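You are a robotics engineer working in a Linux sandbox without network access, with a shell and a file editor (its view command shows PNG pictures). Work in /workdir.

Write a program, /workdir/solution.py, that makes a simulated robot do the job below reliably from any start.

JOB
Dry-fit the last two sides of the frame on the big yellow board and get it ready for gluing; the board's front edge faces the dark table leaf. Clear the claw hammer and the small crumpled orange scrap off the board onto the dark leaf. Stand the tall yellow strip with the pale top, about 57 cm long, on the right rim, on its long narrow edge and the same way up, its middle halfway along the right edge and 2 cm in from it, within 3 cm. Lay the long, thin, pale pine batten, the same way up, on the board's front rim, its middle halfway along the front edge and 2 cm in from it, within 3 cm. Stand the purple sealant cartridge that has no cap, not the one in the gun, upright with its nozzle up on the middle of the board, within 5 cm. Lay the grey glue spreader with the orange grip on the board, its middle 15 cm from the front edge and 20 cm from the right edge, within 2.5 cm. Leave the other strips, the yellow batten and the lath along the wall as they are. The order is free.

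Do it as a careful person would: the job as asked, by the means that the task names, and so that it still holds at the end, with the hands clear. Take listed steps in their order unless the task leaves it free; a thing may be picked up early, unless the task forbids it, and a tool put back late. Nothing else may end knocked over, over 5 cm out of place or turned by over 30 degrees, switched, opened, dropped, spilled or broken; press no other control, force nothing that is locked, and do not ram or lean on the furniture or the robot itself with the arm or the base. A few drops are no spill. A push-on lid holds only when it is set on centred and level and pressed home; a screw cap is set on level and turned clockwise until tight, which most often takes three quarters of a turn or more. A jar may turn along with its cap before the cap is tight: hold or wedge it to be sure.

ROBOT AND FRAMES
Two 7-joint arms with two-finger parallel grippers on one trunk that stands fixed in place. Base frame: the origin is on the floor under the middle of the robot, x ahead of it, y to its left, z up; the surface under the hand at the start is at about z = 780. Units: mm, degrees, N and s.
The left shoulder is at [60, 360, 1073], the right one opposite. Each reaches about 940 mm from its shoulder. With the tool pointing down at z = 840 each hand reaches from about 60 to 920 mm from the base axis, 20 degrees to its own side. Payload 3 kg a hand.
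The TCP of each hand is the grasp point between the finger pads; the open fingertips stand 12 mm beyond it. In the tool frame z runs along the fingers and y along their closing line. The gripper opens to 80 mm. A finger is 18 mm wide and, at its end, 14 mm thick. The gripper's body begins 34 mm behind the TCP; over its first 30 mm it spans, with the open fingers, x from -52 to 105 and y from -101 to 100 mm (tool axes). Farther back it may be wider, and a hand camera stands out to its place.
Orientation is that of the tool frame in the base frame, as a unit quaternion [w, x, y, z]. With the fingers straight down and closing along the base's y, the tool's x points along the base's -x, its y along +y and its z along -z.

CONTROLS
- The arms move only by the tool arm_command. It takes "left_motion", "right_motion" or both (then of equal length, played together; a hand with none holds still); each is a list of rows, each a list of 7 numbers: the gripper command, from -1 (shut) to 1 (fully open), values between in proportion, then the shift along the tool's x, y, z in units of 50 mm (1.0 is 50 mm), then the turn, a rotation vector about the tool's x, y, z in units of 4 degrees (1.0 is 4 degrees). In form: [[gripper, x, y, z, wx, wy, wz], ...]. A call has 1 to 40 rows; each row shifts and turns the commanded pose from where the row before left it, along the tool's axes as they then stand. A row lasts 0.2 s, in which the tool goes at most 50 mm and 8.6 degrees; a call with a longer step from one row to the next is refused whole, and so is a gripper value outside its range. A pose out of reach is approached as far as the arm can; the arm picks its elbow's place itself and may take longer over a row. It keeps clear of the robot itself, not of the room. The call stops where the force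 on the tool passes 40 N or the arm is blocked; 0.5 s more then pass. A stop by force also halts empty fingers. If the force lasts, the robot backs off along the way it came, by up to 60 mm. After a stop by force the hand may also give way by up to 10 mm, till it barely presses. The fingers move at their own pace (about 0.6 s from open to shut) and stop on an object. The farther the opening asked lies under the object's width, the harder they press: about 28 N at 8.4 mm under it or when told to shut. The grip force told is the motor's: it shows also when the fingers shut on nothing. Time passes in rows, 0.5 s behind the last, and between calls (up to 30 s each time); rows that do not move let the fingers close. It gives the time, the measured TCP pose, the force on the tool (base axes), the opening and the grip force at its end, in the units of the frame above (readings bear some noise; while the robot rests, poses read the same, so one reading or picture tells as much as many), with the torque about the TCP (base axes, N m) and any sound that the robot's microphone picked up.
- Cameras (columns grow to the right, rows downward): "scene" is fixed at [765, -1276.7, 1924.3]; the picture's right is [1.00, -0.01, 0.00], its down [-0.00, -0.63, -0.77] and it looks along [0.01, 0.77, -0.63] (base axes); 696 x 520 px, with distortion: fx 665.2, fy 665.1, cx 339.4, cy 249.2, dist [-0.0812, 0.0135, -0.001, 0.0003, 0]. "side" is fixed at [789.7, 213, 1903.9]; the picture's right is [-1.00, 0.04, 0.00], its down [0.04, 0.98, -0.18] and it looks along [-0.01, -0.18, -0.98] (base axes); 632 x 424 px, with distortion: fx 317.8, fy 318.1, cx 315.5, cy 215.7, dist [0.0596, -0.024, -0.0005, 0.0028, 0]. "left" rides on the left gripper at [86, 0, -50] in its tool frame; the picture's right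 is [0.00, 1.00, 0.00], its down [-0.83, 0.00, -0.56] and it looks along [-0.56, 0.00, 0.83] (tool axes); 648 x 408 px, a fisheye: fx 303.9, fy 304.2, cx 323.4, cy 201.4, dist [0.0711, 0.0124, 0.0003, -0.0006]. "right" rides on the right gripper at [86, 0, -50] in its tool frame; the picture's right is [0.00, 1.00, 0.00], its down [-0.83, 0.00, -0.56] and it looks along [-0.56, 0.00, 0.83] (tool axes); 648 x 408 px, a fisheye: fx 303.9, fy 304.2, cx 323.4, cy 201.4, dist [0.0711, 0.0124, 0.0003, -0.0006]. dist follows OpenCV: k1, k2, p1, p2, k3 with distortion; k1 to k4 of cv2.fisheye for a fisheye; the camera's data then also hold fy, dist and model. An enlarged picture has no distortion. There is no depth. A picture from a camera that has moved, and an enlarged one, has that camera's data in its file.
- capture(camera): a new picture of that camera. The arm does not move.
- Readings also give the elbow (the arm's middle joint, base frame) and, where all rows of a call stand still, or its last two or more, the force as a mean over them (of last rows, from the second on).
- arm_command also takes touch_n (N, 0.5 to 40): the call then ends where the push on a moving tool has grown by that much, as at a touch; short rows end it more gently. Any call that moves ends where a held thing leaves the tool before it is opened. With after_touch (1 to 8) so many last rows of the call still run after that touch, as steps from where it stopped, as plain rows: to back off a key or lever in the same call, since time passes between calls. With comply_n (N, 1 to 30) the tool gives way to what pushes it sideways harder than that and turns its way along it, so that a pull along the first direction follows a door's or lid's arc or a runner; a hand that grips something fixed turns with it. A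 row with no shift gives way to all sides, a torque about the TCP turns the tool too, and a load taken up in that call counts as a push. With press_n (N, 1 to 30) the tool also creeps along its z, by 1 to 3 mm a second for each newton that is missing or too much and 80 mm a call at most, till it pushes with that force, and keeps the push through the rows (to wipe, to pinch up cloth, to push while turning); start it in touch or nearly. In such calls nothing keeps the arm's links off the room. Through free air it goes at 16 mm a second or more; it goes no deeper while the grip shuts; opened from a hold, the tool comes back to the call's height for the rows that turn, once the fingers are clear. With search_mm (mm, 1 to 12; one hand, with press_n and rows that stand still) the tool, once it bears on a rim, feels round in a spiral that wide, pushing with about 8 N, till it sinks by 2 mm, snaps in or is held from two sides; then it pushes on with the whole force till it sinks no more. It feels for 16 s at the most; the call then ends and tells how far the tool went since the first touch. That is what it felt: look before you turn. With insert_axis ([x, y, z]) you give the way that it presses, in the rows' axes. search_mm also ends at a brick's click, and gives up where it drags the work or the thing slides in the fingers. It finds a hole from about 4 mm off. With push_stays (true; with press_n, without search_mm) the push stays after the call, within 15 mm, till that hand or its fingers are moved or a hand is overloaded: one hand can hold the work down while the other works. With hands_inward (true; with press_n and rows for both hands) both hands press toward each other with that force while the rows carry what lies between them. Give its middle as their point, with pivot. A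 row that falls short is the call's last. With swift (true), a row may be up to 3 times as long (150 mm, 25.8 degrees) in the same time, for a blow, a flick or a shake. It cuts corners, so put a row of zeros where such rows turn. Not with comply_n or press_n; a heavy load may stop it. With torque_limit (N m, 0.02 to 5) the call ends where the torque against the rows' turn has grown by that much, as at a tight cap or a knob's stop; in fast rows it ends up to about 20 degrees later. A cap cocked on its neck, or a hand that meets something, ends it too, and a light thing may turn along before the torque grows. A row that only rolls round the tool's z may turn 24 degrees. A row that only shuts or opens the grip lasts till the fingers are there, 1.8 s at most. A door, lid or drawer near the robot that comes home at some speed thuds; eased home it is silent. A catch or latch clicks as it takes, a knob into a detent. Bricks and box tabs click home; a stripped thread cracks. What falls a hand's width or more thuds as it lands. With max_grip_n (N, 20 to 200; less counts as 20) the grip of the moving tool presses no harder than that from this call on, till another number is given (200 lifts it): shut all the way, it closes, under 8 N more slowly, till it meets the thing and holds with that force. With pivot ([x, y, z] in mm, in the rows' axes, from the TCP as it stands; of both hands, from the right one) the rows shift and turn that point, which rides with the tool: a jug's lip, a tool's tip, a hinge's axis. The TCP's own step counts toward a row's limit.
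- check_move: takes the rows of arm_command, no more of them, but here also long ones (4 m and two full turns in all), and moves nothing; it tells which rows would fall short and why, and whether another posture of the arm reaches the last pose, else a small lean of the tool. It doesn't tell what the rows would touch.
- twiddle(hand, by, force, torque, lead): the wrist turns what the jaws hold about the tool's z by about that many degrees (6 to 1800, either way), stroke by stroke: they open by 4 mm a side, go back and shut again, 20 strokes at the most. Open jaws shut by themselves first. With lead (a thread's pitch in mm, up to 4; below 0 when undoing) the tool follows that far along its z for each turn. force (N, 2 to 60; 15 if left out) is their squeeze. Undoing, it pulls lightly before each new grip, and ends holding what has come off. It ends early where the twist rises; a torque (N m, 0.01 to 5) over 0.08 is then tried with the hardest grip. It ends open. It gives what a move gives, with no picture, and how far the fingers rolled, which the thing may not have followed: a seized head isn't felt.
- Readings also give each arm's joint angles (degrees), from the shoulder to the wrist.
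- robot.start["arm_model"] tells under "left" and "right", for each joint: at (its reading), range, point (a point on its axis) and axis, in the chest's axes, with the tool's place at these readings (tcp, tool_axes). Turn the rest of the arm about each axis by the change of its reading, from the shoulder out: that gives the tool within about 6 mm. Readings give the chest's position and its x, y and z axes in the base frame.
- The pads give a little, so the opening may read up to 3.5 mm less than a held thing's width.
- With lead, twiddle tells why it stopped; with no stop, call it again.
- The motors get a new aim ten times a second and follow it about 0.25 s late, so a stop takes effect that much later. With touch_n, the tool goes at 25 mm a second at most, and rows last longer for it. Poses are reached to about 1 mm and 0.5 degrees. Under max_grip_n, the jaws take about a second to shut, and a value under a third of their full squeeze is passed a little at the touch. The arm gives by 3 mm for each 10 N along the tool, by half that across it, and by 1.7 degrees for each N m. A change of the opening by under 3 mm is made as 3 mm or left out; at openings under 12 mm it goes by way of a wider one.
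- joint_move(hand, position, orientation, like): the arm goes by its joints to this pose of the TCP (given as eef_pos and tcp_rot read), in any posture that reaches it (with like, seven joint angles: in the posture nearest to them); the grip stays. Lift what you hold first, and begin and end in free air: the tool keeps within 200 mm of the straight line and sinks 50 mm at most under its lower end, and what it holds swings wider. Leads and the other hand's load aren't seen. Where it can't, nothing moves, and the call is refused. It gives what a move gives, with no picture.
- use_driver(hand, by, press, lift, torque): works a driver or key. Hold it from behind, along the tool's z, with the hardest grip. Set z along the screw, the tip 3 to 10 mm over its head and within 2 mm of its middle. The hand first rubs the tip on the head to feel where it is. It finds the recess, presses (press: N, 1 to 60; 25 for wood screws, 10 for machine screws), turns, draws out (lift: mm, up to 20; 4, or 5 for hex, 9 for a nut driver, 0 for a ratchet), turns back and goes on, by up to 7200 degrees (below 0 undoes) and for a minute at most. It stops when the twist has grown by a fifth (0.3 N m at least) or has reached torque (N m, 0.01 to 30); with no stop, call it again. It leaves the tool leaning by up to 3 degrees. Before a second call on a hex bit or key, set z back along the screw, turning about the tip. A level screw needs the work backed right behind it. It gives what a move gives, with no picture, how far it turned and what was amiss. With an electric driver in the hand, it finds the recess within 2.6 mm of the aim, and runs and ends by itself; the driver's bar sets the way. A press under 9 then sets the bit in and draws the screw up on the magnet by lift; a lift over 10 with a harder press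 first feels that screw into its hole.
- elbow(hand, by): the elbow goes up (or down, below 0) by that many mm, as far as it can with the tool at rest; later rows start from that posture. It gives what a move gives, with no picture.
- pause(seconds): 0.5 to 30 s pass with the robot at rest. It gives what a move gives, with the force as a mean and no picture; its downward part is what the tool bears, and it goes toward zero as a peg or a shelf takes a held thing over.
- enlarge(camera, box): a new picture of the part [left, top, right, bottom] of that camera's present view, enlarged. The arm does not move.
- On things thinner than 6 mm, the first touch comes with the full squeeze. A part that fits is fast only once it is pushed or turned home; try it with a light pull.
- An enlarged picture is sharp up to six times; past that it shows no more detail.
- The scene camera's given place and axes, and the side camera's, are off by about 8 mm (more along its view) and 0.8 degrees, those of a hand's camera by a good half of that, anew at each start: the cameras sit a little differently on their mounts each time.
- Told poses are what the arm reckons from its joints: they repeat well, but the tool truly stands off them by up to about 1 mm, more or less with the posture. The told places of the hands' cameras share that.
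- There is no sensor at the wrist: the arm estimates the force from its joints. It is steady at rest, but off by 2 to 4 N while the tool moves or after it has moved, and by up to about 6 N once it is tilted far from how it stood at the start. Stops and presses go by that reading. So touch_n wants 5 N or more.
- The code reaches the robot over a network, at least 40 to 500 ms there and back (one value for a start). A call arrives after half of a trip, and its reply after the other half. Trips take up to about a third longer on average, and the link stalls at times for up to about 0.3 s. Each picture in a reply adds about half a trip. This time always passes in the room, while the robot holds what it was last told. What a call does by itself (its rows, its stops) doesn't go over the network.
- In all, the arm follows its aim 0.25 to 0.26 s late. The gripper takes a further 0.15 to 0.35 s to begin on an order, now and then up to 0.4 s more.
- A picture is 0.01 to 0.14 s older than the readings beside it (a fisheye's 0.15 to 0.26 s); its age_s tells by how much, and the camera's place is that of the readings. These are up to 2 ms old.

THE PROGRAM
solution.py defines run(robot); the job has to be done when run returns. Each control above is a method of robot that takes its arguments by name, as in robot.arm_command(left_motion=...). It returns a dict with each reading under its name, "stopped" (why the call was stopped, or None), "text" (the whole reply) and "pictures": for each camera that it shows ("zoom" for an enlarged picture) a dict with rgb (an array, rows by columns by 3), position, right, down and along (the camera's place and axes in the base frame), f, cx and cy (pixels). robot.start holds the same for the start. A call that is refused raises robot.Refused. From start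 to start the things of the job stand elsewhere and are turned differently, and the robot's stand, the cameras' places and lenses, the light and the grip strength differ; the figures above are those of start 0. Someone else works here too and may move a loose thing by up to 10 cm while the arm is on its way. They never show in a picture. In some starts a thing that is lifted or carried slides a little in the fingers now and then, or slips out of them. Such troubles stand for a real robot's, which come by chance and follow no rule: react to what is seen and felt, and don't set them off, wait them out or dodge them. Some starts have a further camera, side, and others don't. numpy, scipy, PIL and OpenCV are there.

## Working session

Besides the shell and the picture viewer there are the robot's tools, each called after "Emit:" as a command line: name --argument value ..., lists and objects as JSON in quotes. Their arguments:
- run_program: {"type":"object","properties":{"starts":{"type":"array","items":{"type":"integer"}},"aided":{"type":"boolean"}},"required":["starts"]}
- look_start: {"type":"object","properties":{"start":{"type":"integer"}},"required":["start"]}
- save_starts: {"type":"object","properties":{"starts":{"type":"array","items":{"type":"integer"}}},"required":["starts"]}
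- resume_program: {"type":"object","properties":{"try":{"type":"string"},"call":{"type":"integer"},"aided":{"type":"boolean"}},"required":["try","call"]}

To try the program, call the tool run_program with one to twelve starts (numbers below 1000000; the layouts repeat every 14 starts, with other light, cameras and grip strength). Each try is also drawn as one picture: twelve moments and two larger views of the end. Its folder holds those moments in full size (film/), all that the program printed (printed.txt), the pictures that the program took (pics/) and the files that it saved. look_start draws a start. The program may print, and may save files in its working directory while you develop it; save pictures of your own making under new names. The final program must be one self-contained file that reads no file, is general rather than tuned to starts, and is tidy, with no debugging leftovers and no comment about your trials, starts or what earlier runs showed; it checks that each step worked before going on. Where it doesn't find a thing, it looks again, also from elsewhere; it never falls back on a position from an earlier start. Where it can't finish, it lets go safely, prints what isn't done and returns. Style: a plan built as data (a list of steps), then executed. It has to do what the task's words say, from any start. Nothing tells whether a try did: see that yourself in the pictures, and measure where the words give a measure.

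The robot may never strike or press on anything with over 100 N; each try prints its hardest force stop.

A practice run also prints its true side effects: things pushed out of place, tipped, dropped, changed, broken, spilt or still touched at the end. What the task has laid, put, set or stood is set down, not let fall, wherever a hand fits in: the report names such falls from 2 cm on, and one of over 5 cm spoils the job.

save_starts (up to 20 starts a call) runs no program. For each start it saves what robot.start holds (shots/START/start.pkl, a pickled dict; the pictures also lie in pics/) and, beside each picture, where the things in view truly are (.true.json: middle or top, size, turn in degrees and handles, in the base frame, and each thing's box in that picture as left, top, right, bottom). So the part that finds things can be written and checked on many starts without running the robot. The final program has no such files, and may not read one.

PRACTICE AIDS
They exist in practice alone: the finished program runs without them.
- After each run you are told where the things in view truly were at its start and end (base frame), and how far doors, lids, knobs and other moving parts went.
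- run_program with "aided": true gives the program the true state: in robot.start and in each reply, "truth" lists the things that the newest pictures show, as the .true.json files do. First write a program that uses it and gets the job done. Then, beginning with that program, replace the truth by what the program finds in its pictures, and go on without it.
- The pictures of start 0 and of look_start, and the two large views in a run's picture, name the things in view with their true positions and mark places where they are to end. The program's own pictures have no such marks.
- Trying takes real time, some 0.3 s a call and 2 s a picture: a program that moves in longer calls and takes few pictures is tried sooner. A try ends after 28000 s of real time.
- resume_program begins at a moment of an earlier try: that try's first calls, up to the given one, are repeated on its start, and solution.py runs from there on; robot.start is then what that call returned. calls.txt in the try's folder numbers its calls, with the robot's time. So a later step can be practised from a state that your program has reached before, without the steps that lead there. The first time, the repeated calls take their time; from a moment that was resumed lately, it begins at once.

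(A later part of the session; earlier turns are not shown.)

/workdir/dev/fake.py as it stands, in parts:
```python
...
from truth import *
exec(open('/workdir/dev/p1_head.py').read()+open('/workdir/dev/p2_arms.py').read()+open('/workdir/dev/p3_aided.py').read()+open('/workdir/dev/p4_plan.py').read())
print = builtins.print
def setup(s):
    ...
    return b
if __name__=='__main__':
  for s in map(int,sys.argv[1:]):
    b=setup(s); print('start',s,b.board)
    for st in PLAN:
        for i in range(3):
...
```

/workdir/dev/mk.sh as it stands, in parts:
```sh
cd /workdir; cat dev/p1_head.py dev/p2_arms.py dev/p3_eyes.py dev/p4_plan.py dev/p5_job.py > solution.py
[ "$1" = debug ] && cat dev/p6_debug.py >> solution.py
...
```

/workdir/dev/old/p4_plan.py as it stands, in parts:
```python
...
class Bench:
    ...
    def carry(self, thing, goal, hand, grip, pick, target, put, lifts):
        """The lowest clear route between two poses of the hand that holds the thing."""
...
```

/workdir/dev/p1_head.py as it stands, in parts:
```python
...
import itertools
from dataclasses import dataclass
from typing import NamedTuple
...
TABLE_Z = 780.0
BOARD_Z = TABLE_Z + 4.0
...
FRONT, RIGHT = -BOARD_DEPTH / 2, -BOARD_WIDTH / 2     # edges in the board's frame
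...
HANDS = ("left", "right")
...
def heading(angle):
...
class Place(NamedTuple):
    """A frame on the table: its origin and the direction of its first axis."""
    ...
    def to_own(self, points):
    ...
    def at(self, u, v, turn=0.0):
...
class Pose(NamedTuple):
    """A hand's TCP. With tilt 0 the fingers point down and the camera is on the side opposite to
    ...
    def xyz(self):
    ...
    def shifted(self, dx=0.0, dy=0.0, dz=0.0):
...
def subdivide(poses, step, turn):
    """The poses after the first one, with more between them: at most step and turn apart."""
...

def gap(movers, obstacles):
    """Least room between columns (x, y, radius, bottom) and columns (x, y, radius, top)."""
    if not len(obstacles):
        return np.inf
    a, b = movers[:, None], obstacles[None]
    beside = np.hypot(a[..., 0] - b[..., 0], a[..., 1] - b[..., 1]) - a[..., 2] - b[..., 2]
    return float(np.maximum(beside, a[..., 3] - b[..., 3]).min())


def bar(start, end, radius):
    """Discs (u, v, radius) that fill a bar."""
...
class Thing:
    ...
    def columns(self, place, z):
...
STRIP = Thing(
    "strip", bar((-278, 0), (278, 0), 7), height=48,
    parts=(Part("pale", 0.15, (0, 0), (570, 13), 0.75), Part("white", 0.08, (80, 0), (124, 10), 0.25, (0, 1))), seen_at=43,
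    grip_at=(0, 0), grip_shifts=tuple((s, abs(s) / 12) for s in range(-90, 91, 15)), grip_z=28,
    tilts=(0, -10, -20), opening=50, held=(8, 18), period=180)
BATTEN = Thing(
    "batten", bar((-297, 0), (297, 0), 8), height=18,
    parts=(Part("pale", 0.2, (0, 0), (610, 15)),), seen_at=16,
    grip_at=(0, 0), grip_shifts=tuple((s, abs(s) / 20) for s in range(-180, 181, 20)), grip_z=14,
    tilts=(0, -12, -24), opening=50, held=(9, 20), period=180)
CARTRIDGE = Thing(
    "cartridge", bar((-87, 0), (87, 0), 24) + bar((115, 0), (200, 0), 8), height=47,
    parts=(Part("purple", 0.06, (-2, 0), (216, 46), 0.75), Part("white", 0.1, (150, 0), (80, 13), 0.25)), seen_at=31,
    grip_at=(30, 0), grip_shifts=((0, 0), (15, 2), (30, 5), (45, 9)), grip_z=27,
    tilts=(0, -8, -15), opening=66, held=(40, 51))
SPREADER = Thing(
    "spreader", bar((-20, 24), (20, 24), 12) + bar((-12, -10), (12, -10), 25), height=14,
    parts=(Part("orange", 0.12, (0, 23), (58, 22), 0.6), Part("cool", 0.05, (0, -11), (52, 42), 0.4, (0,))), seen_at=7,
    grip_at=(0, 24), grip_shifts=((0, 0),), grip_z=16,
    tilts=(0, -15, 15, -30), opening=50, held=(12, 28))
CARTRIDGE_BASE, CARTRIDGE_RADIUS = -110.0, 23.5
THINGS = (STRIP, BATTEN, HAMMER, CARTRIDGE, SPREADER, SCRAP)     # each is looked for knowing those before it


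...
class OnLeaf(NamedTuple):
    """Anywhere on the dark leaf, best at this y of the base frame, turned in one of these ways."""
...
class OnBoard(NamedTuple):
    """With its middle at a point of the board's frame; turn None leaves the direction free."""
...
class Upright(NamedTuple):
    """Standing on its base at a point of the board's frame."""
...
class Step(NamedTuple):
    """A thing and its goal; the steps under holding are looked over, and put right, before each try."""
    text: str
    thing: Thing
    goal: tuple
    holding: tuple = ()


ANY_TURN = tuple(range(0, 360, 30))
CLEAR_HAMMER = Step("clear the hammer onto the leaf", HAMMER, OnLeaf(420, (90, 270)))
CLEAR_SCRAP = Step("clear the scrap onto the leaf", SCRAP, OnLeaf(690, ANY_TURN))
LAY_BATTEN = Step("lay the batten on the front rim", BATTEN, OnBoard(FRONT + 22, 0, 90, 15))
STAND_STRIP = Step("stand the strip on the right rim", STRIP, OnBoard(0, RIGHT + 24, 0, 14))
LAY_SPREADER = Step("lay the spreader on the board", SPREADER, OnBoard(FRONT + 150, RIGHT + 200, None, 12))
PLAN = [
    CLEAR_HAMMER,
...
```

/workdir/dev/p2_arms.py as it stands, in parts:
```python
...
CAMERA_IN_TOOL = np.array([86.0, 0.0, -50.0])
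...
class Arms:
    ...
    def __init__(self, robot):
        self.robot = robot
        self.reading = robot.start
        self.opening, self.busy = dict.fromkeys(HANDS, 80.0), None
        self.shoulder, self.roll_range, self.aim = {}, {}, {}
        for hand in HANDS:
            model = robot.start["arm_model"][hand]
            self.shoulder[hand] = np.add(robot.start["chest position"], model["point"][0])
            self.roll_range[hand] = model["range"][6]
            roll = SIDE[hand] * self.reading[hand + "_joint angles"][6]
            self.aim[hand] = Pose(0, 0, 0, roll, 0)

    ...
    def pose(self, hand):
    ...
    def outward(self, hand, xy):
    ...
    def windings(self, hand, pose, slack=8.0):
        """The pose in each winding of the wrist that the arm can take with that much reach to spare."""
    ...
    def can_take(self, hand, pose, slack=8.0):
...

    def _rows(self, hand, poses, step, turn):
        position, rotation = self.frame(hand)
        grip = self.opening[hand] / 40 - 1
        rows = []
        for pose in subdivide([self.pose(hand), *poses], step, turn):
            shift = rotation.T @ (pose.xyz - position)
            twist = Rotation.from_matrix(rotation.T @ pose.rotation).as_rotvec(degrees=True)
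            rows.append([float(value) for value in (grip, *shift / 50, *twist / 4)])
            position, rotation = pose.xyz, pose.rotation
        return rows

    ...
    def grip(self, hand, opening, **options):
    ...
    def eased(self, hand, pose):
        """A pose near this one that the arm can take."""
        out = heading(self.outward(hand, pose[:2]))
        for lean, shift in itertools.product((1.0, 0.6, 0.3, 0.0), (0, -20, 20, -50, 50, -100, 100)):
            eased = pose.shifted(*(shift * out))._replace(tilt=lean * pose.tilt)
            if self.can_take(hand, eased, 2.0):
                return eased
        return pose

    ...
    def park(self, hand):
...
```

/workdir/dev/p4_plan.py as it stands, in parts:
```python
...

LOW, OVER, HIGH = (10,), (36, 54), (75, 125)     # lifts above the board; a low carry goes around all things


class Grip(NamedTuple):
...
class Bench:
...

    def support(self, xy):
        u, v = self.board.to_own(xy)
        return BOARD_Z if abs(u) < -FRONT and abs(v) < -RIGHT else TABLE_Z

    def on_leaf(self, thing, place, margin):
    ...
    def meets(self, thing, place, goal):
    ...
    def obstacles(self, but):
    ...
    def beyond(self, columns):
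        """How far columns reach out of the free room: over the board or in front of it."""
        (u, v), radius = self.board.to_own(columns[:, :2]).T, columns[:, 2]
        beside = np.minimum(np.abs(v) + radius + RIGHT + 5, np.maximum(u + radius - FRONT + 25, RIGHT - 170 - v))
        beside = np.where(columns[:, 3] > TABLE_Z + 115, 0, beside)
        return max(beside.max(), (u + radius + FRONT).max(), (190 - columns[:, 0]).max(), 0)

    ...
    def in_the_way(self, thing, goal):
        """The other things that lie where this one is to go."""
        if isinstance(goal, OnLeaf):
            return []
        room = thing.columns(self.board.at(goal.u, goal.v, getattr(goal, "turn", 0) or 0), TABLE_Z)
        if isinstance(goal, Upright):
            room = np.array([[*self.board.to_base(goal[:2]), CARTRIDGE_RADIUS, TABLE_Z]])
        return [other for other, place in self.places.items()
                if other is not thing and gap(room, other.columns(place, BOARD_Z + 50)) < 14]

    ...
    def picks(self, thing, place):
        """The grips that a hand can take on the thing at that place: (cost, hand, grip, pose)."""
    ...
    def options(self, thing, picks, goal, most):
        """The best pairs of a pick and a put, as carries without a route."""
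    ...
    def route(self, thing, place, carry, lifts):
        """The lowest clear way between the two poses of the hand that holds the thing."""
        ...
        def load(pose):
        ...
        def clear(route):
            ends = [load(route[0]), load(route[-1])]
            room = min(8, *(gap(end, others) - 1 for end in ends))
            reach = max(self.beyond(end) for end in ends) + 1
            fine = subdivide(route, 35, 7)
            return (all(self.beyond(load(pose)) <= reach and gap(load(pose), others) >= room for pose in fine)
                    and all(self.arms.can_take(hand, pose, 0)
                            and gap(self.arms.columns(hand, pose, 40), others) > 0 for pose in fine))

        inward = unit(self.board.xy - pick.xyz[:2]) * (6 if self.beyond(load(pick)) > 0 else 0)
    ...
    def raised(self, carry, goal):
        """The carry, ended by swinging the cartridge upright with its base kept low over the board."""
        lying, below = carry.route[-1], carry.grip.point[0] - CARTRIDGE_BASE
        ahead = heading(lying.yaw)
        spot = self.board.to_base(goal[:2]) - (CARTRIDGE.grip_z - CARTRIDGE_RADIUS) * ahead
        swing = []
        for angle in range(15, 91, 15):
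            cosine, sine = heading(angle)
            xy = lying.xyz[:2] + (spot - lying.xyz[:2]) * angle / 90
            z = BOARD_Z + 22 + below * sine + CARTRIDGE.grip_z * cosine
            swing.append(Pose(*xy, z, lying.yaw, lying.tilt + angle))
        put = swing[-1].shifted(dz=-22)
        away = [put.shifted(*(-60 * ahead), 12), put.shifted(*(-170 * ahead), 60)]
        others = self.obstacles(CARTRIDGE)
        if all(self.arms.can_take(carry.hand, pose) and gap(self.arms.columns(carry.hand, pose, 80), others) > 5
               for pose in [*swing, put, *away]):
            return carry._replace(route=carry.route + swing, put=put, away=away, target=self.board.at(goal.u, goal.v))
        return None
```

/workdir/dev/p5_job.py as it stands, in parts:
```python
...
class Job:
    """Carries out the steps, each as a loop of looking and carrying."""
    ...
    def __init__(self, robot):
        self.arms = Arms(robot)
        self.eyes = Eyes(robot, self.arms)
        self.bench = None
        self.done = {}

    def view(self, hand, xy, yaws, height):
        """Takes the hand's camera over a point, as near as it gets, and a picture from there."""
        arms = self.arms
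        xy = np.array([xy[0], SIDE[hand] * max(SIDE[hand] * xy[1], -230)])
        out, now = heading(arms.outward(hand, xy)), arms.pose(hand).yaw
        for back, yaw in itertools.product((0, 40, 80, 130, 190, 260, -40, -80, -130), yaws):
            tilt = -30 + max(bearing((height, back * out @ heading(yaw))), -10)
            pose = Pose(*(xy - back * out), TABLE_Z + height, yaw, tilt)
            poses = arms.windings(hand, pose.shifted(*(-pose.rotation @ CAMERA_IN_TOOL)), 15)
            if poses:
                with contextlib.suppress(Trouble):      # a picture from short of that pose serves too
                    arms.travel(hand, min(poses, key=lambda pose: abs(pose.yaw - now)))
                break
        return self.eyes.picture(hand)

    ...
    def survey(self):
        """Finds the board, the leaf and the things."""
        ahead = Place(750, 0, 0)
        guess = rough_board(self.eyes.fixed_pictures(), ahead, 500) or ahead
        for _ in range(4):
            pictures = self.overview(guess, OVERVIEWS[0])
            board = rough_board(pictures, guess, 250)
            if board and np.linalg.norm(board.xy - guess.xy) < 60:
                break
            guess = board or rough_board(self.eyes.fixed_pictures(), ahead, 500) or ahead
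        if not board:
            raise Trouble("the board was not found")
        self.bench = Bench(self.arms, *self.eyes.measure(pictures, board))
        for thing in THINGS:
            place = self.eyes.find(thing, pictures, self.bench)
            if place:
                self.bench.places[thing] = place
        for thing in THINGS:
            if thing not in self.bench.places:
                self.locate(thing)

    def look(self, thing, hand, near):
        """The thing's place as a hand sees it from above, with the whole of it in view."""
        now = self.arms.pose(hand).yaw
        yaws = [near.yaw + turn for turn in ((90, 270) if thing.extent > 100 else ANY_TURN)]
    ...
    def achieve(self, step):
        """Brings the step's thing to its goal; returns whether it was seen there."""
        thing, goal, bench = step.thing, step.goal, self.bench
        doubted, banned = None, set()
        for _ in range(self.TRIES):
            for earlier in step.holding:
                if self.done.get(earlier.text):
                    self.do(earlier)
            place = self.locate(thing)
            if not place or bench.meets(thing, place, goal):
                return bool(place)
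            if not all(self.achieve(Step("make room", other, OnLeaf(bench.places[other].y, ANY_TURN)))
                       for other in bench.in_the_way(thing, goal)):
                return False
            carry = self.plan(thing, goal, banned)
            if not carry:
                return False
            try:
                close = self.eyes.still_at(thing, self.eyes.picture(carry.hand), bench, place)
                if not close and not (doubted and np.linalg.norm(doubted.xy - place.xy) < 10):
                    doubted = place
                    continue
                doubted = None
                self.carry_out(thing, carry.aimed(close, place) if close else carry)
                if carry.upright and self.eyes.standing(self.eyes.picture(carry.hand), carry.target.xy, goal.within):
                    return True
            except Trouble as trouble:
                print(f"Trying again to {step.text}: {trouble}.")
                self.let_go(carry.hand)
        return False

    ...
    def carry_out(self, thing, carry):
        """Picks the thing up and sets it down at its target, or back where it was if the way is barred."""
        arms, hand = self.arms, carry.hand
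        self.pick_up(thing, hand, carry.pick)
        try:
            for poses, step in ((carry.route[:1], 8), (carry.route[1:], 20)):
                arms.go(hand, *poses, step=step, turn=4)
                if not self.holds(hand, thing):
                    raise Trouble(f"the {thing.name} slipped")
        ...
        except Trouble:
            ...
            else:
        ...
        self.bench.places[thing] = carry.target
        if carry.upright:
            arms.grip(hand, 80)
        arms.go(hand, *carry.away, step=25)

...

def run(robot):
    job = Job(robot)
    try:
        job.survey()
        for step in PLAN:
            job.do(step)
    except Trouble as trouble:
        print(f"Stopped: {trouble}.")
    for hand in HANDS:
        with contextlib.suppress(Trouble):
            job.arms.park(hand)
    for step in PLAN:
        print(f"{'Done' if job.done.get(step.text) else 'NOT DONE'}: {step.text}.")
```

View /tmp/a.png

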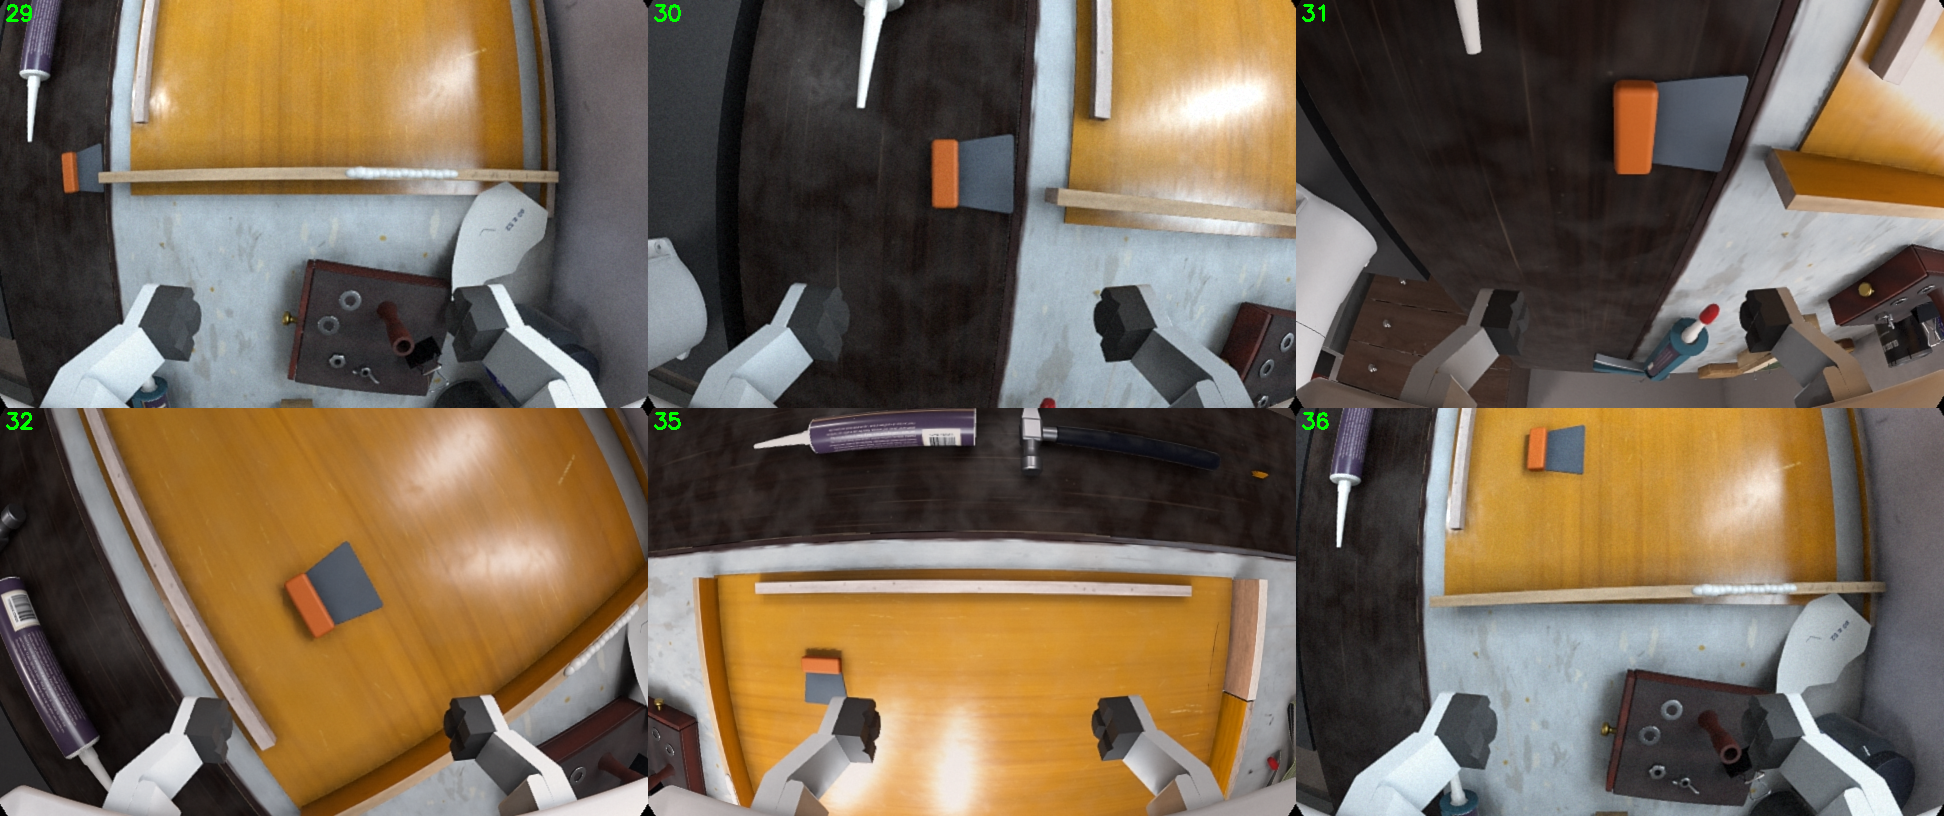

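```bash
cd /workdir/dev; python - <<'E'
import re
def sub(f, a, b):
    s=open(f).read(); assert s.count(a)==1, (f,a,s.count(a)); open(f,'w').write(s.replace(a,b))
f='p1_head.py'
sub(f,'from dataclasses import dataclass','from dataclasses import dataclass, replace')
sub(f,'''def gap(movers, obstacles):
    """Least room between columns (x, y, radius, bottom) and columns (x, y, radius, top)."""
    if not len(obstacles):
        return np.inf
    a, b = movers[:, None], obstacles[None]
    beside = np.hypot(a[..., 0] - b[..., 0], a[..., 1] - b[..., 1]) - a[..., 2] - b[..., 2]
    return float(np.maximum(beside, a[..., 3] - b[..., 3]).min())
''','''def gaps(movers, obstacles):
    """The room that columns (x, y, radius, bottom) leave to each of the columns (x, y, radius, top)."""
    a, b = movers[:, None], obstacles[None]
    beside = np.hypot(a[..., 0] - b[..., 0], a[..., 1] - b[..., 1]) - a[..., 2] - b[..., 2]
    return np.maximum(beside, a[..., 3] - b[..., 3]).min(0)


def gap(movers, obstacles):
    return float(gaps(movers, obstacles).min(initial=np.inf))
''')
sub(f,'''"spreader", bar((-20, 24), (20, 24), 12) + bar((-12, -10), (12, -10), 25), height=14,''',
 '''"spreader", bar((-20, 24), (20, 24), 13) + bar((-10, -6), (10, -6), 22) + bar((-27, -27), (27, -27), 11), height=14,''')
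sub(f,'''CARTRIDGE_BASE, CARTRIDGE_RADIUS = -110.0, 23.5
''','''CARTRIDGE_BASE, CARTRIDGE_RADIUS = -110.0, 23.5
STANDING = replace(CARTRIDGE, discs=[(0, 0, 50)], height=330)    # the upright cartridge, with room around it
''')
sub(f,'''    """A thing and its goal; the steps under holding are looked over, and put right, before each try."""
    text: str
    thing: Thing
    goal: tuple
    holding: tuple = ()
''','''    text: str
    thing: Thing
    goal: tuple
''')
s=open(f).read(); i=s.index('PLAN = [')
s=s[:i]+'''LOOK_OVER = [CLEAR_SCRAP, CLEAR_HAMMER, LAY_BATTEN, STAND_STRIP, LAY_SPREADER]     # a step that holds costs one look
PLAN = [
    CLEAR_HAMMER,
    Step("take the cartridge away from the right rim", CARTRIDGE, OnLeaf(100, (270,))),
    Step("set the strip aside, so that it and the batten need not cross", STRIP, OnBoard(30, 238, -30, 25)),
    CLEAR_SCRAP,
    LAY_BATTEN,
    STAND_STRIP,
    LAY_SPREADER,
    *LOOK_OVER,
    Step("stand the cartridge on the middle of the board", CARTRIDGE, Upright(0, 0, 35)),
    *LOOK_OVER,
]
'''
open(f,'w').write(s)

f='p2_arms.py'
sub(f,'''        self.shoulder, self.roll_range, self.aim = {}, {}, {}
''','''        self.tall = np.zeros((0, 4))        # columns that reach above the travel height
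        self.shoulder, self.roll_range, self.aim = {}, {}, {}
''')
sub(f,'''    def _rows(self''','''    def passes(self, hand, pose):
        return gap(self.columns(hand, pose, 80), self.tall) > 20

    def _rows(self''')
sub(f,'''        """A pose near this one that the arm can take."""
        out = heading(self.outward(hand, pose[:2]))
        for lean, shift in itertools.product((1.0, 0.6, 0.3, 0.0), (0, -20, 20, -50, 50, -100, 100)):
            eased = pose.shifted(*(shift * out))._replace(tilt=lean * pose.tilt)
            if self.can_take(hand, eased, 2.0):''','''        """A pose near this one that the arm can take, clear of what is tall."""
        out = heading(self.outward(hand, pose[:2]))
        shifts = (0, -20, 20, -50, 50, -100, 100) if self.passes(hand, pose) else range(-30, -400, -30)
        for lean, shift in itertools.product((1.0, 0.6, 0.3, 0.0), shifts):
            eased = pose.shifted(*(shift * out))._replace(tilt=lean * pose.tilt)
            if self.can_take(hand, eased, 2.0) and self.passes(hand, eased):''')

f='p4_plan.py'
sub(f,'''LOW, OVER, HIGH = (10,), (36, 54), (75, 125)     # lifts above the board; a low carry goes around all things
''','''LOW, OVER, HIGH = (10,), (36, 54), (75, 125)     # lifts above the board; a low carry goes around all things
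ROOM = 15.0                                      # between a carried thing and the others
''')
sub(f,'''    def support(self, xy):''','''    def note_standing(self, place):
        """Notes where the cartridge may stand upright; None if it is known to lie."""
        self.places.pop(STANDING, None)
        if place:
            self.places[STANDING] = place
        self.arms.tall = self.columns([STANDING] if place else [])

    def support(self, xy):''')
sub(f,'''            ends = [load(route[0]), load(route[-1])]
            room = min(8, *(gap(end, others) - 1 for end in ends))
            reach = max(self.beyond(end) for end in ends) + 1
            fine = subdivide(route, 35, 7)
            return (all(self.beyond(load(pose)) <= reach and gap(load(pose), others) >= room for pose in fine)
                    and all(self.arms.can_take(hand, pose, 0)
                            and gap(self.arms.columns(hand, pose, 40), others) > 0 for pose in fine))
''','''            start, end = load(route[0]), load(route[-1])
            room = np.minimum(gaps(start, others) - 1, np.clip(gaps(end, others) - 1, ROOM / 2, ROOM))
            reach = max(self.beyond(start), self.beyond(end)) + 1
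            fine = subdivide(route, 20, 4)
            return (all(self.beyond(load(pose)) <= reach and (gaps(load(pose), others) >= room).all() for pose in fine)
                    and all(self.arms.can_take(hand, pose, 0)
                            and gap(self.arms.columns(hand, pose, 40), others) > 4 for pose in fine[::-2]))
''')
sub(f,'''        swing = []
        for angle in range(15, 91, 15):
            cosine, sine = heading(angle)
            xy = lying.xyz[:2] + (spot - lying.xyz[:2]) * angle / 90
            z = BOARD_Z + 22 + below * sine + CARTRIDGE.grip_z * cosine
            swing.append(Pose(*xy, z, lying.yaw, lying.tilt + angle))
''','''        base, swing = lying.shifted(dz=-CARTRIDGE.grip_z).xyz, []
        for angle in range(15, 91, 15):
            cosine, sine = heading(angle)
            x, y, z = base + ((*spot, BOARD_Z + 22) - base) * angle / 90
            swing.append(Pose(x, y, z + below * sine + CARTRIDGE.grip_z * cosine, lying.yaw, lying.tilt + angle))
''')

f='p5_job.py'
sub(f,'''            poses = arms.windings(hand, pose.shifted(*(-pose.rotation @ CAMERA_IN_TOOL)), 15)
            if poses:''','''            poses = arms.windings(hand, pose.shifted(*(-pose.rotation @ CAMERA_IN_TOOL)), 15)
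            if poses and arms.passes(hand, poses[0]):''')
sub(f,'''        if place:
            bench.places[thing] = place
        return place

    def do(self, step):
        self.done[step.text] = False
        self.done[step.text] = self.achieve(step)
        return self.done[step.text]
''','''        if place:
            bench.places[thing] = place
            if thing is CARTRIDGE:
                bench.note_standing(None)
        return place
''')
sub(f,'''            for earlier in step.holding:
                if self.done.get(earlier.text):
                    self.do(earlier)
''','')
sub(f,'''        self.bench = None
        self.done = {}
''','''        self.bench = None
''')
sub(f,'''carry.target.xy, goal.within):
                    return True''','''carry.target.xy, goal.within):
                    del bench.places[thing]
                    return True''')
sub(f,'''        if carry.upright:
            arms.grip(hand, 80)''','''        if carry.upright:
            self.bench.note_standing(carry.target)
            arms.grip(hand, 80)''')
s=open(f).read(); i=s.index('def run(robot)')
s=s[:i]+'''def run(robot):
    job, done = Job(robot), {step.text: False for step in PLAN}
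    try:
        job.survey()
        for step in PLAN:
            done[step.text] = False
            done[step.text] = job.achieve(step)
    except Trouble as trouble:
        print(f"Stopped: {trouble}.")
    for hand in HANDS:
        with contextlib.suppress(Trouble):
            job.arms.park(hand)
    for text, worked in done.items():
        print(f"{'Done' if worked else 'NOT DONE'}: {text}.")
'''
open(f,'w').write(s)
sub('fake.py','for st in PLAN:','for st in PLAN[:-5]:')
E
(python fake.py 0 1 2 3 4 5 6 > /tmp/f1.txt 2>&1 &  python fake.py 7 8 9 10 11 12 13 > /tmp/f2.txt 2>&1; wait); cat /tmp/f1.txt /tmp/f2.txt | sed -E 's/\[[^]]*\]//g; s/Place.*//' | tr -d "'(),"| awk '/^start/{printf "\n%s:",$2; next}{printf " | %s",$0}' | tr -s ' ' | sed 's/cartridge/car/g; s/hammer/ham/; s/spreader/spr/; s/right/R/g; s/left/L/g'; cat ../runs/015_start108/log.txt | sed -n '/set the strip/,/lay the spreader/p' | cut -c1-140
```

```text
0: | ham 2.3 R 3 10 off 87 0.3s | car relay 0.0 R 2 3 off 85 0.0s | car 1.0 R 2 40 off 30 3.1s | strip 2.9 L 2 10 off 30 0.1s | scrap 6.8 L 3 10 off 0 0.8s | batten 5.1 R 2 10 off 80 0.2s | strip relay 2.2 L 2 10 off 15 4.8s | strip 0.9 R 2 10 off 0 0.2s | spr 4.3 R 3 40 off 24 6.1s | car 0.4 L 8 40 off 30 5.2s
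1: | ham 2.3 R 3 10 off 87 0.3s | car relay 0.0 R 2 3 off 85 0.0s | car 1.0 R 2 40 off 30 3.0s | strip 6.6 L 2 10 off 74 0.1s | scrap 22.1 L 3 10 off 8 2.1s | batten 7.1 R 2 10 off 120 0.1s | strip relay 7.1 L 2 10 off 75 12.6s | strip 4.8 R 3 36 off 45 11.9s | spr 2.4 L 3 40 off 24 7.6s | car 0.8 L 8 40 off 30 5.4s
2: | ham 0.8 R 3 10 off 87 0.3s | car relay 0.0 R 2 3 off 85 0.0s | car 1.0 R 2 40 off 30 4.7s | strip 2.8 L 2 10 off 30 0.1s | scrap 4.5 L 2 10 off 0 0.7s | batten 6.1 L 2 10 off 39 0.6s | strip relay 10.1 L 2 10 off 15 4.4s | strip 1.9 R 2 10 off 0 0.2s | spr 1.4 L 3 40 off 24 6.4s | car 0.9 L 9 40 off 30 6.6s
3: | ham 0.8 R 3 10 off 87 0.2s | car relay 0.0 R 2 3 off 85 0.0s | car 2.6 R 2 40 off 30 2.4s | strip 0.4 L 2 10 off 0 0.1s | scrap 3.6 L 2 10 off 0 0.8s | batten 4.1 R 2 10 off 59 0.2s | strip relay 1.3 L 2 10 off 0 3.5s | strip 0.7 R 2 10 off 0 0.2s | spr 4.7 R 2 40 off 24 5.8s | car 1.6 L 9 40 off 30 4.8s
4: | ham 2.3 R 3 10 off 87 0.3s | car relay 0.0 R 2 3 off 85 0.0s | car 1.0 R 2 40 off 30 2.8s | strip 0.4 L 2 10 off 0 0.1s | scrap 3.6 L 3 10 off 0 0.7s | batten 3.1 R 2 10 off 39 0.2s | strip relay 1.0 L 2 10 off 0 4.4s | strip 2.2 R 2 10 off 14 0.4s | spr 0.8 L 4 40 off 24 3.5s | car 0.8 L 8 40 off 30 4.1s
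5: | ham 0.7 R 3 10 off 87 0.2s | car relay 0.0 R 2 3 off 85 0.0s | car 1.0 R 2 40 off 30 2.3s | strip 1.9 L 2 10 off 15 0.1s | scrap 5.9 L 2 10 off 0 0.6s | batten 6.1 R 2 10 off 100 0.1s | strip relay 3.3 L 2 10 off 15 3.7s | strip 2.0 R 2 10 off 14 0.1s | spr 4.0 L 2 40 off 23 4.1s | car 0.4 L 8 40 off 30 3.5s
6: | ham 0.8 R 3 10 off 87 0.2s | car relay 0.0 R 2 3 off 85 0.0s | car 1.0 R 2 40 off 30 3.0s | strip 2.9 L 2 10 off 30 0.1s | scrap 4.5 L 2 10 off 0 0.6s | batten 6.1 L 2 10 off 39 0.1s | strip relay 3.5 L 2 10 off 30 2.0s | strip 7.2 R 2 10 off 75 0.2s | spr 8.8 L 3 40 off 24 2.8s | car 0.4 L 9 40 off 30 4.5s
7: | ham 2.3 L 3 10 off 87 0.2s | car relay 0.0 R 2 3 off 85 0.0s | car 1.0 R 3 14 off 30 0.2s | strip 8.5 L 2 10 off 89 0.1s | scrap 13.5 L 3 10 off 0 0.8s | batten 9.1 R 2 10 off 159 0.1s | strip relay 8.6 L 2 36 off 90 2.9s | strip 4.4 R 2 10 off 15 0.2s | spr 0.7 L 3 40 off 23 6.2s | car 0.6 L 9 40 off 30 4.5s
8: | ham 0.8 R 3 10 off 87 0.2s | car relay 0.0 R 2 3 off 85 0.0s | car 1.0 R 2 40 off 30 2.5s | strip 1.8 L 2 10 off 15 0.1s | scrap 5.8 L 2 10 off 0 0.5s | batten 6.1 R 2 10 off 100 0.1s | strip relay 3.2 L 2 10 off 15 4.3s | strip 5.7 R 2 10 off 59 0.5s | spr 3.5 L 3 40 off 24 4.2s | car 0.4 L 8 40 off 30 4.7s
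9: | ham 0.8 R 3 10 off 87 0.2s | car relay 0.0 R 2 3 off 85 0.0s | car 1.0 R 2 40 off 30 4.5s | strip 0.4 L 2 10 off 0 0.1s | scrap 3.6 L 2 10 off 0 1.1s | batten 4.1 R 2 10 off 59 0.1s | strip relay 1.3 L 2 10 off 0 4.8s | strip 0.7 R 2 10 off 0 0.3s | spr 1.1 R 4 40 off 23 7.5s | car 0.6 L 8 40 off 30 5.3s
10: | ham 2.4 R 3 36 off 87 3.7s | car relay 0.0 R 2 3 off 85 0.0s | car 1.0 R 2 40 off 30 2.0s | strip 0.4 L 2 10 off 0 0.2s | scrap 3.6 L 3 10 off 0 1.2s | batten 3.1 R 2 10 off 39 0.3s | strip relay 1.0 L 2 10 off 0 5.3s | strip 0.9 R 2 10 off 0 0.5s | spr 0.2 L 2 40 off 23 5.7s | car 0.3 L 8 40 off 30 6.0s
11: | ham 0.8 R 3 10 off 87 0.2s | car relay 0.0 R 2 3 off 85 0.0s | car 2.6 R 2 40 off 30 3.8s | strip 0.3 L 2 10 off 0 0.1s | scrap 3.3 L 2 10 off 0 0.8s | batten 2.9 L 2 10 off 39 0.2s | strip relay 1.9 L 2 10 off 0 2.4s | strip 1.9 R 2 10 off 15 0.3s | spr 0.4 R 2 40 off 24 6.5s | car 1.7 L 9 40 off 30 5.1s
12: | ham 3.6 L 3 10 off 87 1.1s | car relay 0.0 R 2 3 off 85 0.0s | car 2.6 R 2 40 off 30 2.9s | strip 3.2 L 2 10 off 30 0.1s | scrap 4.5 L 2 10 off 0 0.6s | batten 6.1 L 2 10 off 39 0.2s | strip relay 9.5 L 2 10 off 15 3.1s | strip 1.9 R 2 10 off 0 0.2s | spr 0.1 R 2 40 off 23 6.1s | car 0.8 L 8 40 off 30 5.3s
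13: | ham 2.4 R 3 10 off 87 0.3s | car relay 0.0 R 2 3 off 85 0.0s | car 1.0 R 2 40 off 30 3.8s | strip 2.9 L 2 10 off 30 0.1s | scrap 6.8 L 3 10 off 0 0.9s | batten 5.1 R 2 10 off 80 0.2s | strip relay 2.2 L 2 10 off 15 4.6s | strip 0.9 R 2 10 off 0 0.2s | spr 0.3 L 3 40 off 24 5.0s | car 0.5 L 8 40 off 30 3.3sset the strip aside, so that it and the batten need not cross 233.4
  find strip [16] l 0.40 [23, 47, 175.2] off [1, 4, -0.8]
  still strip 17 0.23 [-36, -3, 0.0] MOVED
  find strip [18] l 0.44 [27, 46, 175.2] off [-5, 0, 0.0]
  still strip 19 0.23 [-40, -4, 0.0] MOVED
  carry 0.7 left [803, 206, 812, -5, 0] 2 10 [806, 398, 812, -30, 0]
    picked dz 0.4 w 12.8 40.8
    put dz -5.7 w 12.8
  find strip [20] l 0.45 [30, 239, 150.0] off [1, -1, 0.0]
clear the scrap onto the leaf 281.6
  find scrap [21] l 0.55 [70, 2, 26.9] off [-3, -1, -0.2]
  find scrap [22] l 0.57 [74, 2, -165.4] off [3, -2, -12.2]
  carry 3.1 left [848, 161, 799, -153, -15] 4 10 [335, 692, 795, -60, -15]
    picked dz 0.1 w 1.5 40.7
    put dz 0.4 w 1.5
  find scrap [23] l 0.40 [-439, 528, -63.2] off [-3, -2, -3.2]
lay the batten on the front rim 321.5
  find batten [24] l 0.56 [36, -217, 22.6] off [5, -1, -0.2]
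  still batten 25 0.38 [8, 5, 0.5] 
  carry 3.1 right [772, -68, 798, 22, 0] 2 10 [535, 121, 798, 90, 0]
    picked dz -0.7 w 14.6 41.1
    put dz -1.7 w 14.6
  find batten [26] l 0.62 [-238, -1, 89.8] off [-1, -2, -0.2]
stand the strip on the right rim 380.2
  find strip [27] l 0.45 [28, 241, 150.0] off [2, -1, 0.0]
  still strip 28 0.18 [-5, -1, 0.0] 
  carry 1.3 left [805, 402, 812, -30, 0] 2 10 [674, 61, 812, -105, 0]
    picked dz 0.7 w 12.8 40.7
    put dz 10.6 w 12.8
  find strip [29] l 0.54 [-97, -107, 75.4] off [-6, -5, 0.4]
  still strip 30 0.40 [11, 5, -0.5] 
  carry 0.9 right [673, 55, 812, 75, 0] 2 10 [773, -216, 812, 0, 0]
    picked dz 0.6 w 12.8 40.8
    put dz 11.0 w 12.8
  find strip [31] r 0.45 [17, -376, 0.4] off [17, 0, 0.4]
  still strip 32 0.28 [1, 1, 0.0] 
  carry 0.5 right [790, -216, 812, 0, 0] 2 10 [773, -216, 812, 0, 0]
    picked dz -0.8 w 12.8 40.9
    put dz 9.9 w 12.8
  find strip [33] r 0.44 [-9, -376, 0.0] off [-9, 0, 0.0]
lay the spreader on the board 491.3
!! Done: set the strip aside, so that it and the batten need not cross.
!! Done: clear the scrap onto the leaf.
!! Done: lay the batten on the front rim.
!! Done: stand the strip on the right rim.
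!! Done: lay the spreader on the board.
```

```bash
cd /workdir/dev; grep -A8 -E "^start (1|7) " /tmp/f1.txt /tmp/f2.txt -h | grep -E "strip|start" | cut -c1-140; cat > /tmp/d1.py <<'E'
import sys; sys.path.insert(0,'/workdir/dev')
src=open('/workdir/dev/fake.py').read().split("if __name__")[0]; exec(src)
for s,spots in ((1,[(-100,-100,75),(-100,-100,60),(-100,-60,75),(-140,-100,75)]),):
  for sp in spots:
    b=setup(s); B=b.board
    b.places={BATTEN:B.at(-239.5,0,90), SPREADER:b.places[SPREADER], STRIP:B.at(*sp)}
    print('spot',sp,'spreader',np.round(B.to_own(b.places[SPREADER].xy)))
    place=b.places[STRIP]; others=b.obstacles(STRIP)
    for c in b.options(STRIP,b.picks(STRIP,place),STAND_STRIP.goal,8)[:6]:
        fine=[c.pick]+subdivide([c.pick.shifted(dz=10),c.put.shifted(dz=10)],20,4)
        L=[STRIP.columns(c.grip.place(p),TABLE_Z) for p in fine]
        print(round(c.cost,1),c.hand,np.round(c.grip.point),c.grip.turn,c.grip.tilt,round(c.put.yaw-c.pick.yaw),'beyond',round(max(b.beyond(l) for l in L)),round(b.beyond(L[0])),round(b.beyond(L[-1])),'gap',round(min(gap(l,others) for l in L)),round(gap(L[-1],others)),all(b.arms.can_take(c.hand,p,0) for p in fine))
E
python /tmp/d1.py
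```

```text
start 1 Place(x=873.0, y=160.0, yaw=0.0)
   strip  (6.6, 'left', [824, 213, 812, -4, 0], 2, 10, [838, 436, 812, -30, 0], 'off', 74) 0.1s
   strip relay (7.1, 'left', [838, 436, 812, -30, 0], 2, 10, [733, 135, 812, -90, 0], 'off', 75) 12.6s
   strip  (4.8, 'right', [733, 15, 812, 90, 0], 3, 36, [828, -216, 812, 0, 0], 'off', 45) 11.9s
start 7 Place(x=872.0, y=261.0, yaw=0.0)
   strip  (8.5, 'left', [809, 314, 812, -4, 0], 2, 10, [824, 544, 812, -30, 0], 'off', 89) 0.1s
   strip relay (8.6, 'left', [824, 544, 812, -30, 0], 2, 36, [685, -83, 812, 15, 0], 'off', 90) 2.9s
   strip  (4.4, 'right', [758, -64, 812, 195, -20], 2, 10, [857, -116, 812, 180, -20], 'off', 15) 0.2s
spot (-100, -100, 75) spreader [-319. -351.]
6.5 right [-60.   0.] 0 0 -75 beyond 24 0 24 gap -3 -3 True
7.5 right [-75.   0.] 0 0 -75 beyond 24 0 24 gap -3 -3 True
8.8 right [-90.   0.] 0 0 -75 beyond 24 0 24 gap -3 -3 True
9.3 right [-45.   0.] 0 0 -75 beyond 24 0 24 gap -3 -3 True
11.9 right [-90.   0.] 0 -10 -75 beyond 24 0 24 gap -3 -3 True
15.6 right [-75.   0.] 0 -10 -75 beyond 24 0 24 gap -3 -3 True
spot (-100, -100, 60) spreader [-319. -351.]
6.0 right [-60.   0.] 0 0 -60 beyond 24 0 24 gap -11 -3 True
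6.1 right [-45.   0.] 0 0 -60 beyond 24 0 24 gap -11 -3 True
7.3 right [-75.   0.] 0 0 -60 beyond 24 0 24 gap -11 -3 True
8.5 right [-90.   0.] 0 0 -60 beyond 24 0 24 gap -10 -3 True
9.8 right [-90.   0.] 0 -10 -60 beyond 24 0 24 gap -10 -3 True
12.9 right [-75.   0.] 0 -10 -60 beyond 24 0 24 gap -11 -3 True
spot (-100, -60, 75) spreader [-319. -351.]
8.8 right [-90.   0.] 0 0 -75 beyond 24 0 24 gap -4 -3 True
11.2 right [-75.   0.] 0 0 -75 beyond 24 0 24 gap -4 -3 True
14.1 right [-60.   0.] 0 0 -75 beyond 24 0 24 gap -4 -3 True
spot (-140, -100, 75) spreader [-319. -351.]
5.0 right [-45.   0.] 0 0 -75 beyond 24 0 24 gap -5 -3 True
6.3 right [-60.   0.] 0 0 -75 beyond 24 0 24 gap -4 -3 True
7.5 right [-75.   0.] 0 0 -75 beyond 24 0 24 gap -4 -3 True
8.0 right [-30.   0.] 0 0 -75 beyond 24 0 24 gap -5 -3 True
8.8 right [-90.   0.] 0 0 -75 beyond 24 0 24 gap -4 -3 True
9.7 right [-75.   0.] 0 -10 -75 beyond 24 0 24 gap -4 -3 True
```

```bash
cd /workdir/dev; python - <<'E'
def sub(f, a, b):
    s=open(f).read(); assert s.count(a)==1, (f,a,s.count(a)); open(f,'w').write(s.replace(a,b))
f='p4_plan.py'
sub(f,'''        """How far columns reach out of the free room: over the board or in front of it."""
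        (u, v), radius = self.board.to_own(columns[:, :2]).T, columns[:, 2]
        beside = np.minimum(np.abs(v) + radius + RIGHT + 5, np.maximum(u + radius - FRONT + 25, RIGHT - 170 - v))
        beside = np.where(columns[:, 3] > TABLE_Z + 115, 0, beside)
''','''        """How far columns reach out of the free room."""
        (u, v), radius = self.board.to_own(columns[:, :2]).T, columns[:, 2]
        beside = radius + np.min([np.max([u - back, right - v, v - left], 0) for back, right, left in FREE_ROOM], 0)
        beside = np.where(columns[:, 3] > TABLE_Z + 115, 0, beside)
''')
sub(f,'''ROOM = 15.0                                      # between a carried thing and the others
''','''ROOM = 15.0                                      # between a carried thing and the others
FREE_ROOM = [   # back, right and left bounds in the board's frame of what is free of clutter
    (-FRONT, RIGHT + 5, -RIGHT - 5), (100, RIGHT - 55, 0), (FRONT - 25, RIGHT - 190, np.inf)]
''')
sub(f,'BOARD_Z + 50)) < 14]','BOARD_Z + 50)) < ROOM + 5]')
sub('fake.py','''    for st in PLAN[:-5]:
''','''    todo=PLAN[:-5]
    while todo:
        st=todo[0]; way=[] if b.meets(st.thing,b.places[st.thing],st.goal) else [o for o in b.in_the_way(st.thing,st.goal) if not b.on_leaf(o,b.places[o],3)]
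        if way: st=Step('room',way[0],OnLeaf(b.places[way[0]].y,ANY_TURN))
        else: todo=todo[1:]
''')
E
cat > fk.sh <<'E'
cd /workdir/dev; (python fake.py 0 1 2 3 4 5 6 > /tmp/f1.txt 2>&1 &  python fake.py 7 8 9 10 11 12 13 > /tmp/f2.txt 2>&1; wait); cat /tmp/f1.txt /tmp/f2.txt | sed -E 's/\[[^]]*\]//g; s/Place.*//; s/ [0-4]\.[0-9]s//' | tr -d "'(),"| awk '/^start/{printf "\n%s:",$2; next}{printf " | %s",$0}' | tr -s ' ' | sed 's/cartridge/car/g; s/hammer/ham/; s/spreader/spr/g; s/right/R/g; s/left/L/g; s/ off / o/g; s/| car relay 0.0 R 2 3 o85//'
E
sh fk.sh;  grep -A8 -E "^start (1|7) " /tmp/f1.txt /tmp/f2.txt -h | grep -E "strip|start" | cut -c1-140
```

```text
0: | ham 2.3 R 3 10 o87  | car 1.0 R 2 40 o30 | strip 2.9 L 2 10 o30 | scrap 6.8 L 3 10 o0 | batten 5.1 R 2 10 o80 | strip relay 2.1 L 2 10 o15 | strip 1.0 R 2 10 o0 | spr 4.3 R 3 40 o24 6.2s | car 0.3 L 8 40 o30
1: | ham 2.3 R 3 10 o87  | car 1.0 R 2 40 o30 | strip 6.6 L 2 10 o74 | scrap 22.1 L 3 10 o8 | batten 7.1 R 2 10 o120 | spr 0.5 R 2 14 o24 | strip relay 7.3 L 2 10 o75 | strip 4.8 R 2 10 o45 | spr 0.1 R 2 40 o24 6.6s | car 0.4 L 8 40 o30 6.0s
2: | ham 0.8 R 3 10 o87  | car 1.0 R 2 40 o30 | strip 2.8 L 2 10 o30 | scrap 4.5 L 2 10 o0 | batten 6.1 L 2 10 o39 | strip relay 10.1 L 2 10 o15 | strip 1.9 R 2 10 o0 | spr 1.4 L 3 40 o24 5.6s | car 0.9 L 9 40 o30
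3: | ham 0.8 R 3 10 o87  | car 2.6 R 2 40 o30 | strip 0.4 L 2 10 o0 | scrap 3.6 L 2 10 o0 | batten 4.1 R 2 10 o59 | strip relay 1.3 L 2 10 o0 | strip 0.7 R 2 10 o0 | spr 4.7 R 2 40 o24 | car 1.6 L 9 40 o30 5.1s
4: | ham 2.3 R 3 10 o87  | car 1.0 R 2 40 o30 | strip 0.4 L 2 10 o0 | scrap 3.6 L 3 10 o0 | batten 3.1 R 2 10 o39 | strip relay 1.0 L 2 10 o0 9.4s | strip 0.9 R 2 10 o0 | spr 0.8 L 4 40 o24 | car 0.8 L 8 40 o30
5: | ham 0.7 R 3 10 o87  | car 1.0 R 2 40 o30 | strip 1.9 L 2 10 o15 | scrap 5.9 L 2 10 o0 | batten 6.1 R 2 10 o100 | strip relay 3.0 L 2 10 o15 | strip 1.5 R 2 10 o0 | spr 4.0 L 2 40 o23 | car 0.4 L 8 40 o30
6: | ham 0.8 R 3 10 o87  | car 1.0 R 2 40 o30 | strip 2.9 L 2 10 o30 | scrap 4.5 L 2 10 o0 | batten 6.1 L 2 10 o39 | spr 9.4 L 2 14 o24 | strip relay 4.1 L 2 10 o30 | strip 2.2 R 2 10 o0 | spr 0.6 L 3 40 o24 | car 0.6 L 9 40 o30
7: | ham 2.3 L 3 10 o87  | car 1.0 R 3 14 o30 | strip 8.5 L 2 10 o89 | scrap 13.5 L 3 10 o0 | batten 9.1 R 2 10 o159 | strip relay 10.5 L 2 10 o90 5.1s | strip 7.1 R 2 10 o75 | spr 0.1 L 3 40 o23 | car 0.6 L 9 40 o30
8: | ham 0.8 R 3 10 o87  | car 1.0 R 2 40 o30 | strip 1.8 L 2 10 o15 | scrap 5.8 L 2 10 o0 | batten 6.1 R 2 10 o100 | strip relay 2.4 L 2 10 o15 | strip 1.7 R 2 10 o0 | spr 3.2 L 3 40 o24 | car 0.4 L 8 40 o30 5.1s
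9: | ham 0.8 R 3 10 o87  | car 1.0 R 2 40 o30 | strip 0.4 L 2 10 o0 | scrap 3.6 L 2 10 o0 | batten 4.1 R 2 10 o59 | strip relay 1.1 L 2 10 o0 | strip 0.8 R 2 10 o0 | spr 1.0 L 4 40 o23 6.7s | car 0.8 L 8 40 o30 5.1s
10: | ham 2.4 R 3 36 o87  | car 1.0 R 2 40 o30 | strip 0.4 L 2 10 o0 | scrap 3.6 L 3 10 o0 | batten 3.1 R 2 10 o39 | strip relay 0.8 L 2 10 o0 | strip 1.0 R 2 10 o0 | spr 0.1 L 2 40 o23 | car 0.3 L 8 40 o30
11: | ham 0.8 R 3 10 o87  | car 2.6 R 2 40 o30 | strip 0.3 L 2 10 o0 | scrap 3.3 L 2 10 o0 | batten 2.9 L 2 10 o39 | strip relay 1.8 L 2 10 o0 | strip 0.7 R 2 10 o0 | spr 0.4 R 2 40 o24 7.0s | car 1.6 L 9 40 o30 5.1s
12: | ham 3.6 L 3 10 o87  | car 2.6 R 2 40 o30 | strip 3.2 L 2 10 o30 | scrap 4.5 L 2 10 o0 | batten 6.1 L 2 10 o39 | strip relay 4.1 L 2 10 o30 | strip 2.2 R 2 10 o0 | spr 0.1 R 2 40 o23 5.3s | car 0.7 L 8 40 o30
13: | ham 2.4 R 3 10 o87  | car 1.0 R 2 40 o30 | strip 2.9 L 2 10 o30 | scrap 6.8 L 3 10 o0 | batten 5.1 R 2 10 o80 | strip relay 2.1 L 2 10 o15 | strip 1.0 R 2 10 o0 | spr 0.3 L 3 40 o24 5.6s | car 0.5 L 8 40 o30start 1 Place(x=873.0, y=160.0, yaw=0.0)
   strip  (6.6, 'left', [824, 213, 812, -4, 0], 2, 10, [838, 436, 812, -30, 0], 'off', 74) 0.1s
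   strip relay (7.3, 'left', [838, 436, 812, -30, 0], 2, 10, [792, 92, 812, -105, 0], 'off', 75) 3.0s
start 7 Place(x=872.0, y=261.0, yaw=0.0)
   strip  (8.5, 'left', [809, 314, 812, -4, 0], 2, 10, [824, 544, 812, -30, 0], 'off', 89) 0.1s
   strip relay (10.5, 'left', [824, 544, 812, -30, 0], 2, 10, [817, 138, 812, -120, 0], 'off', 90) 5.1s
   strip  (7.1, 'right', [734, -5, 812, 60, 0], 2, 10, [797, -116, 812, 0, 0], 'off', 75) 0.1s
```

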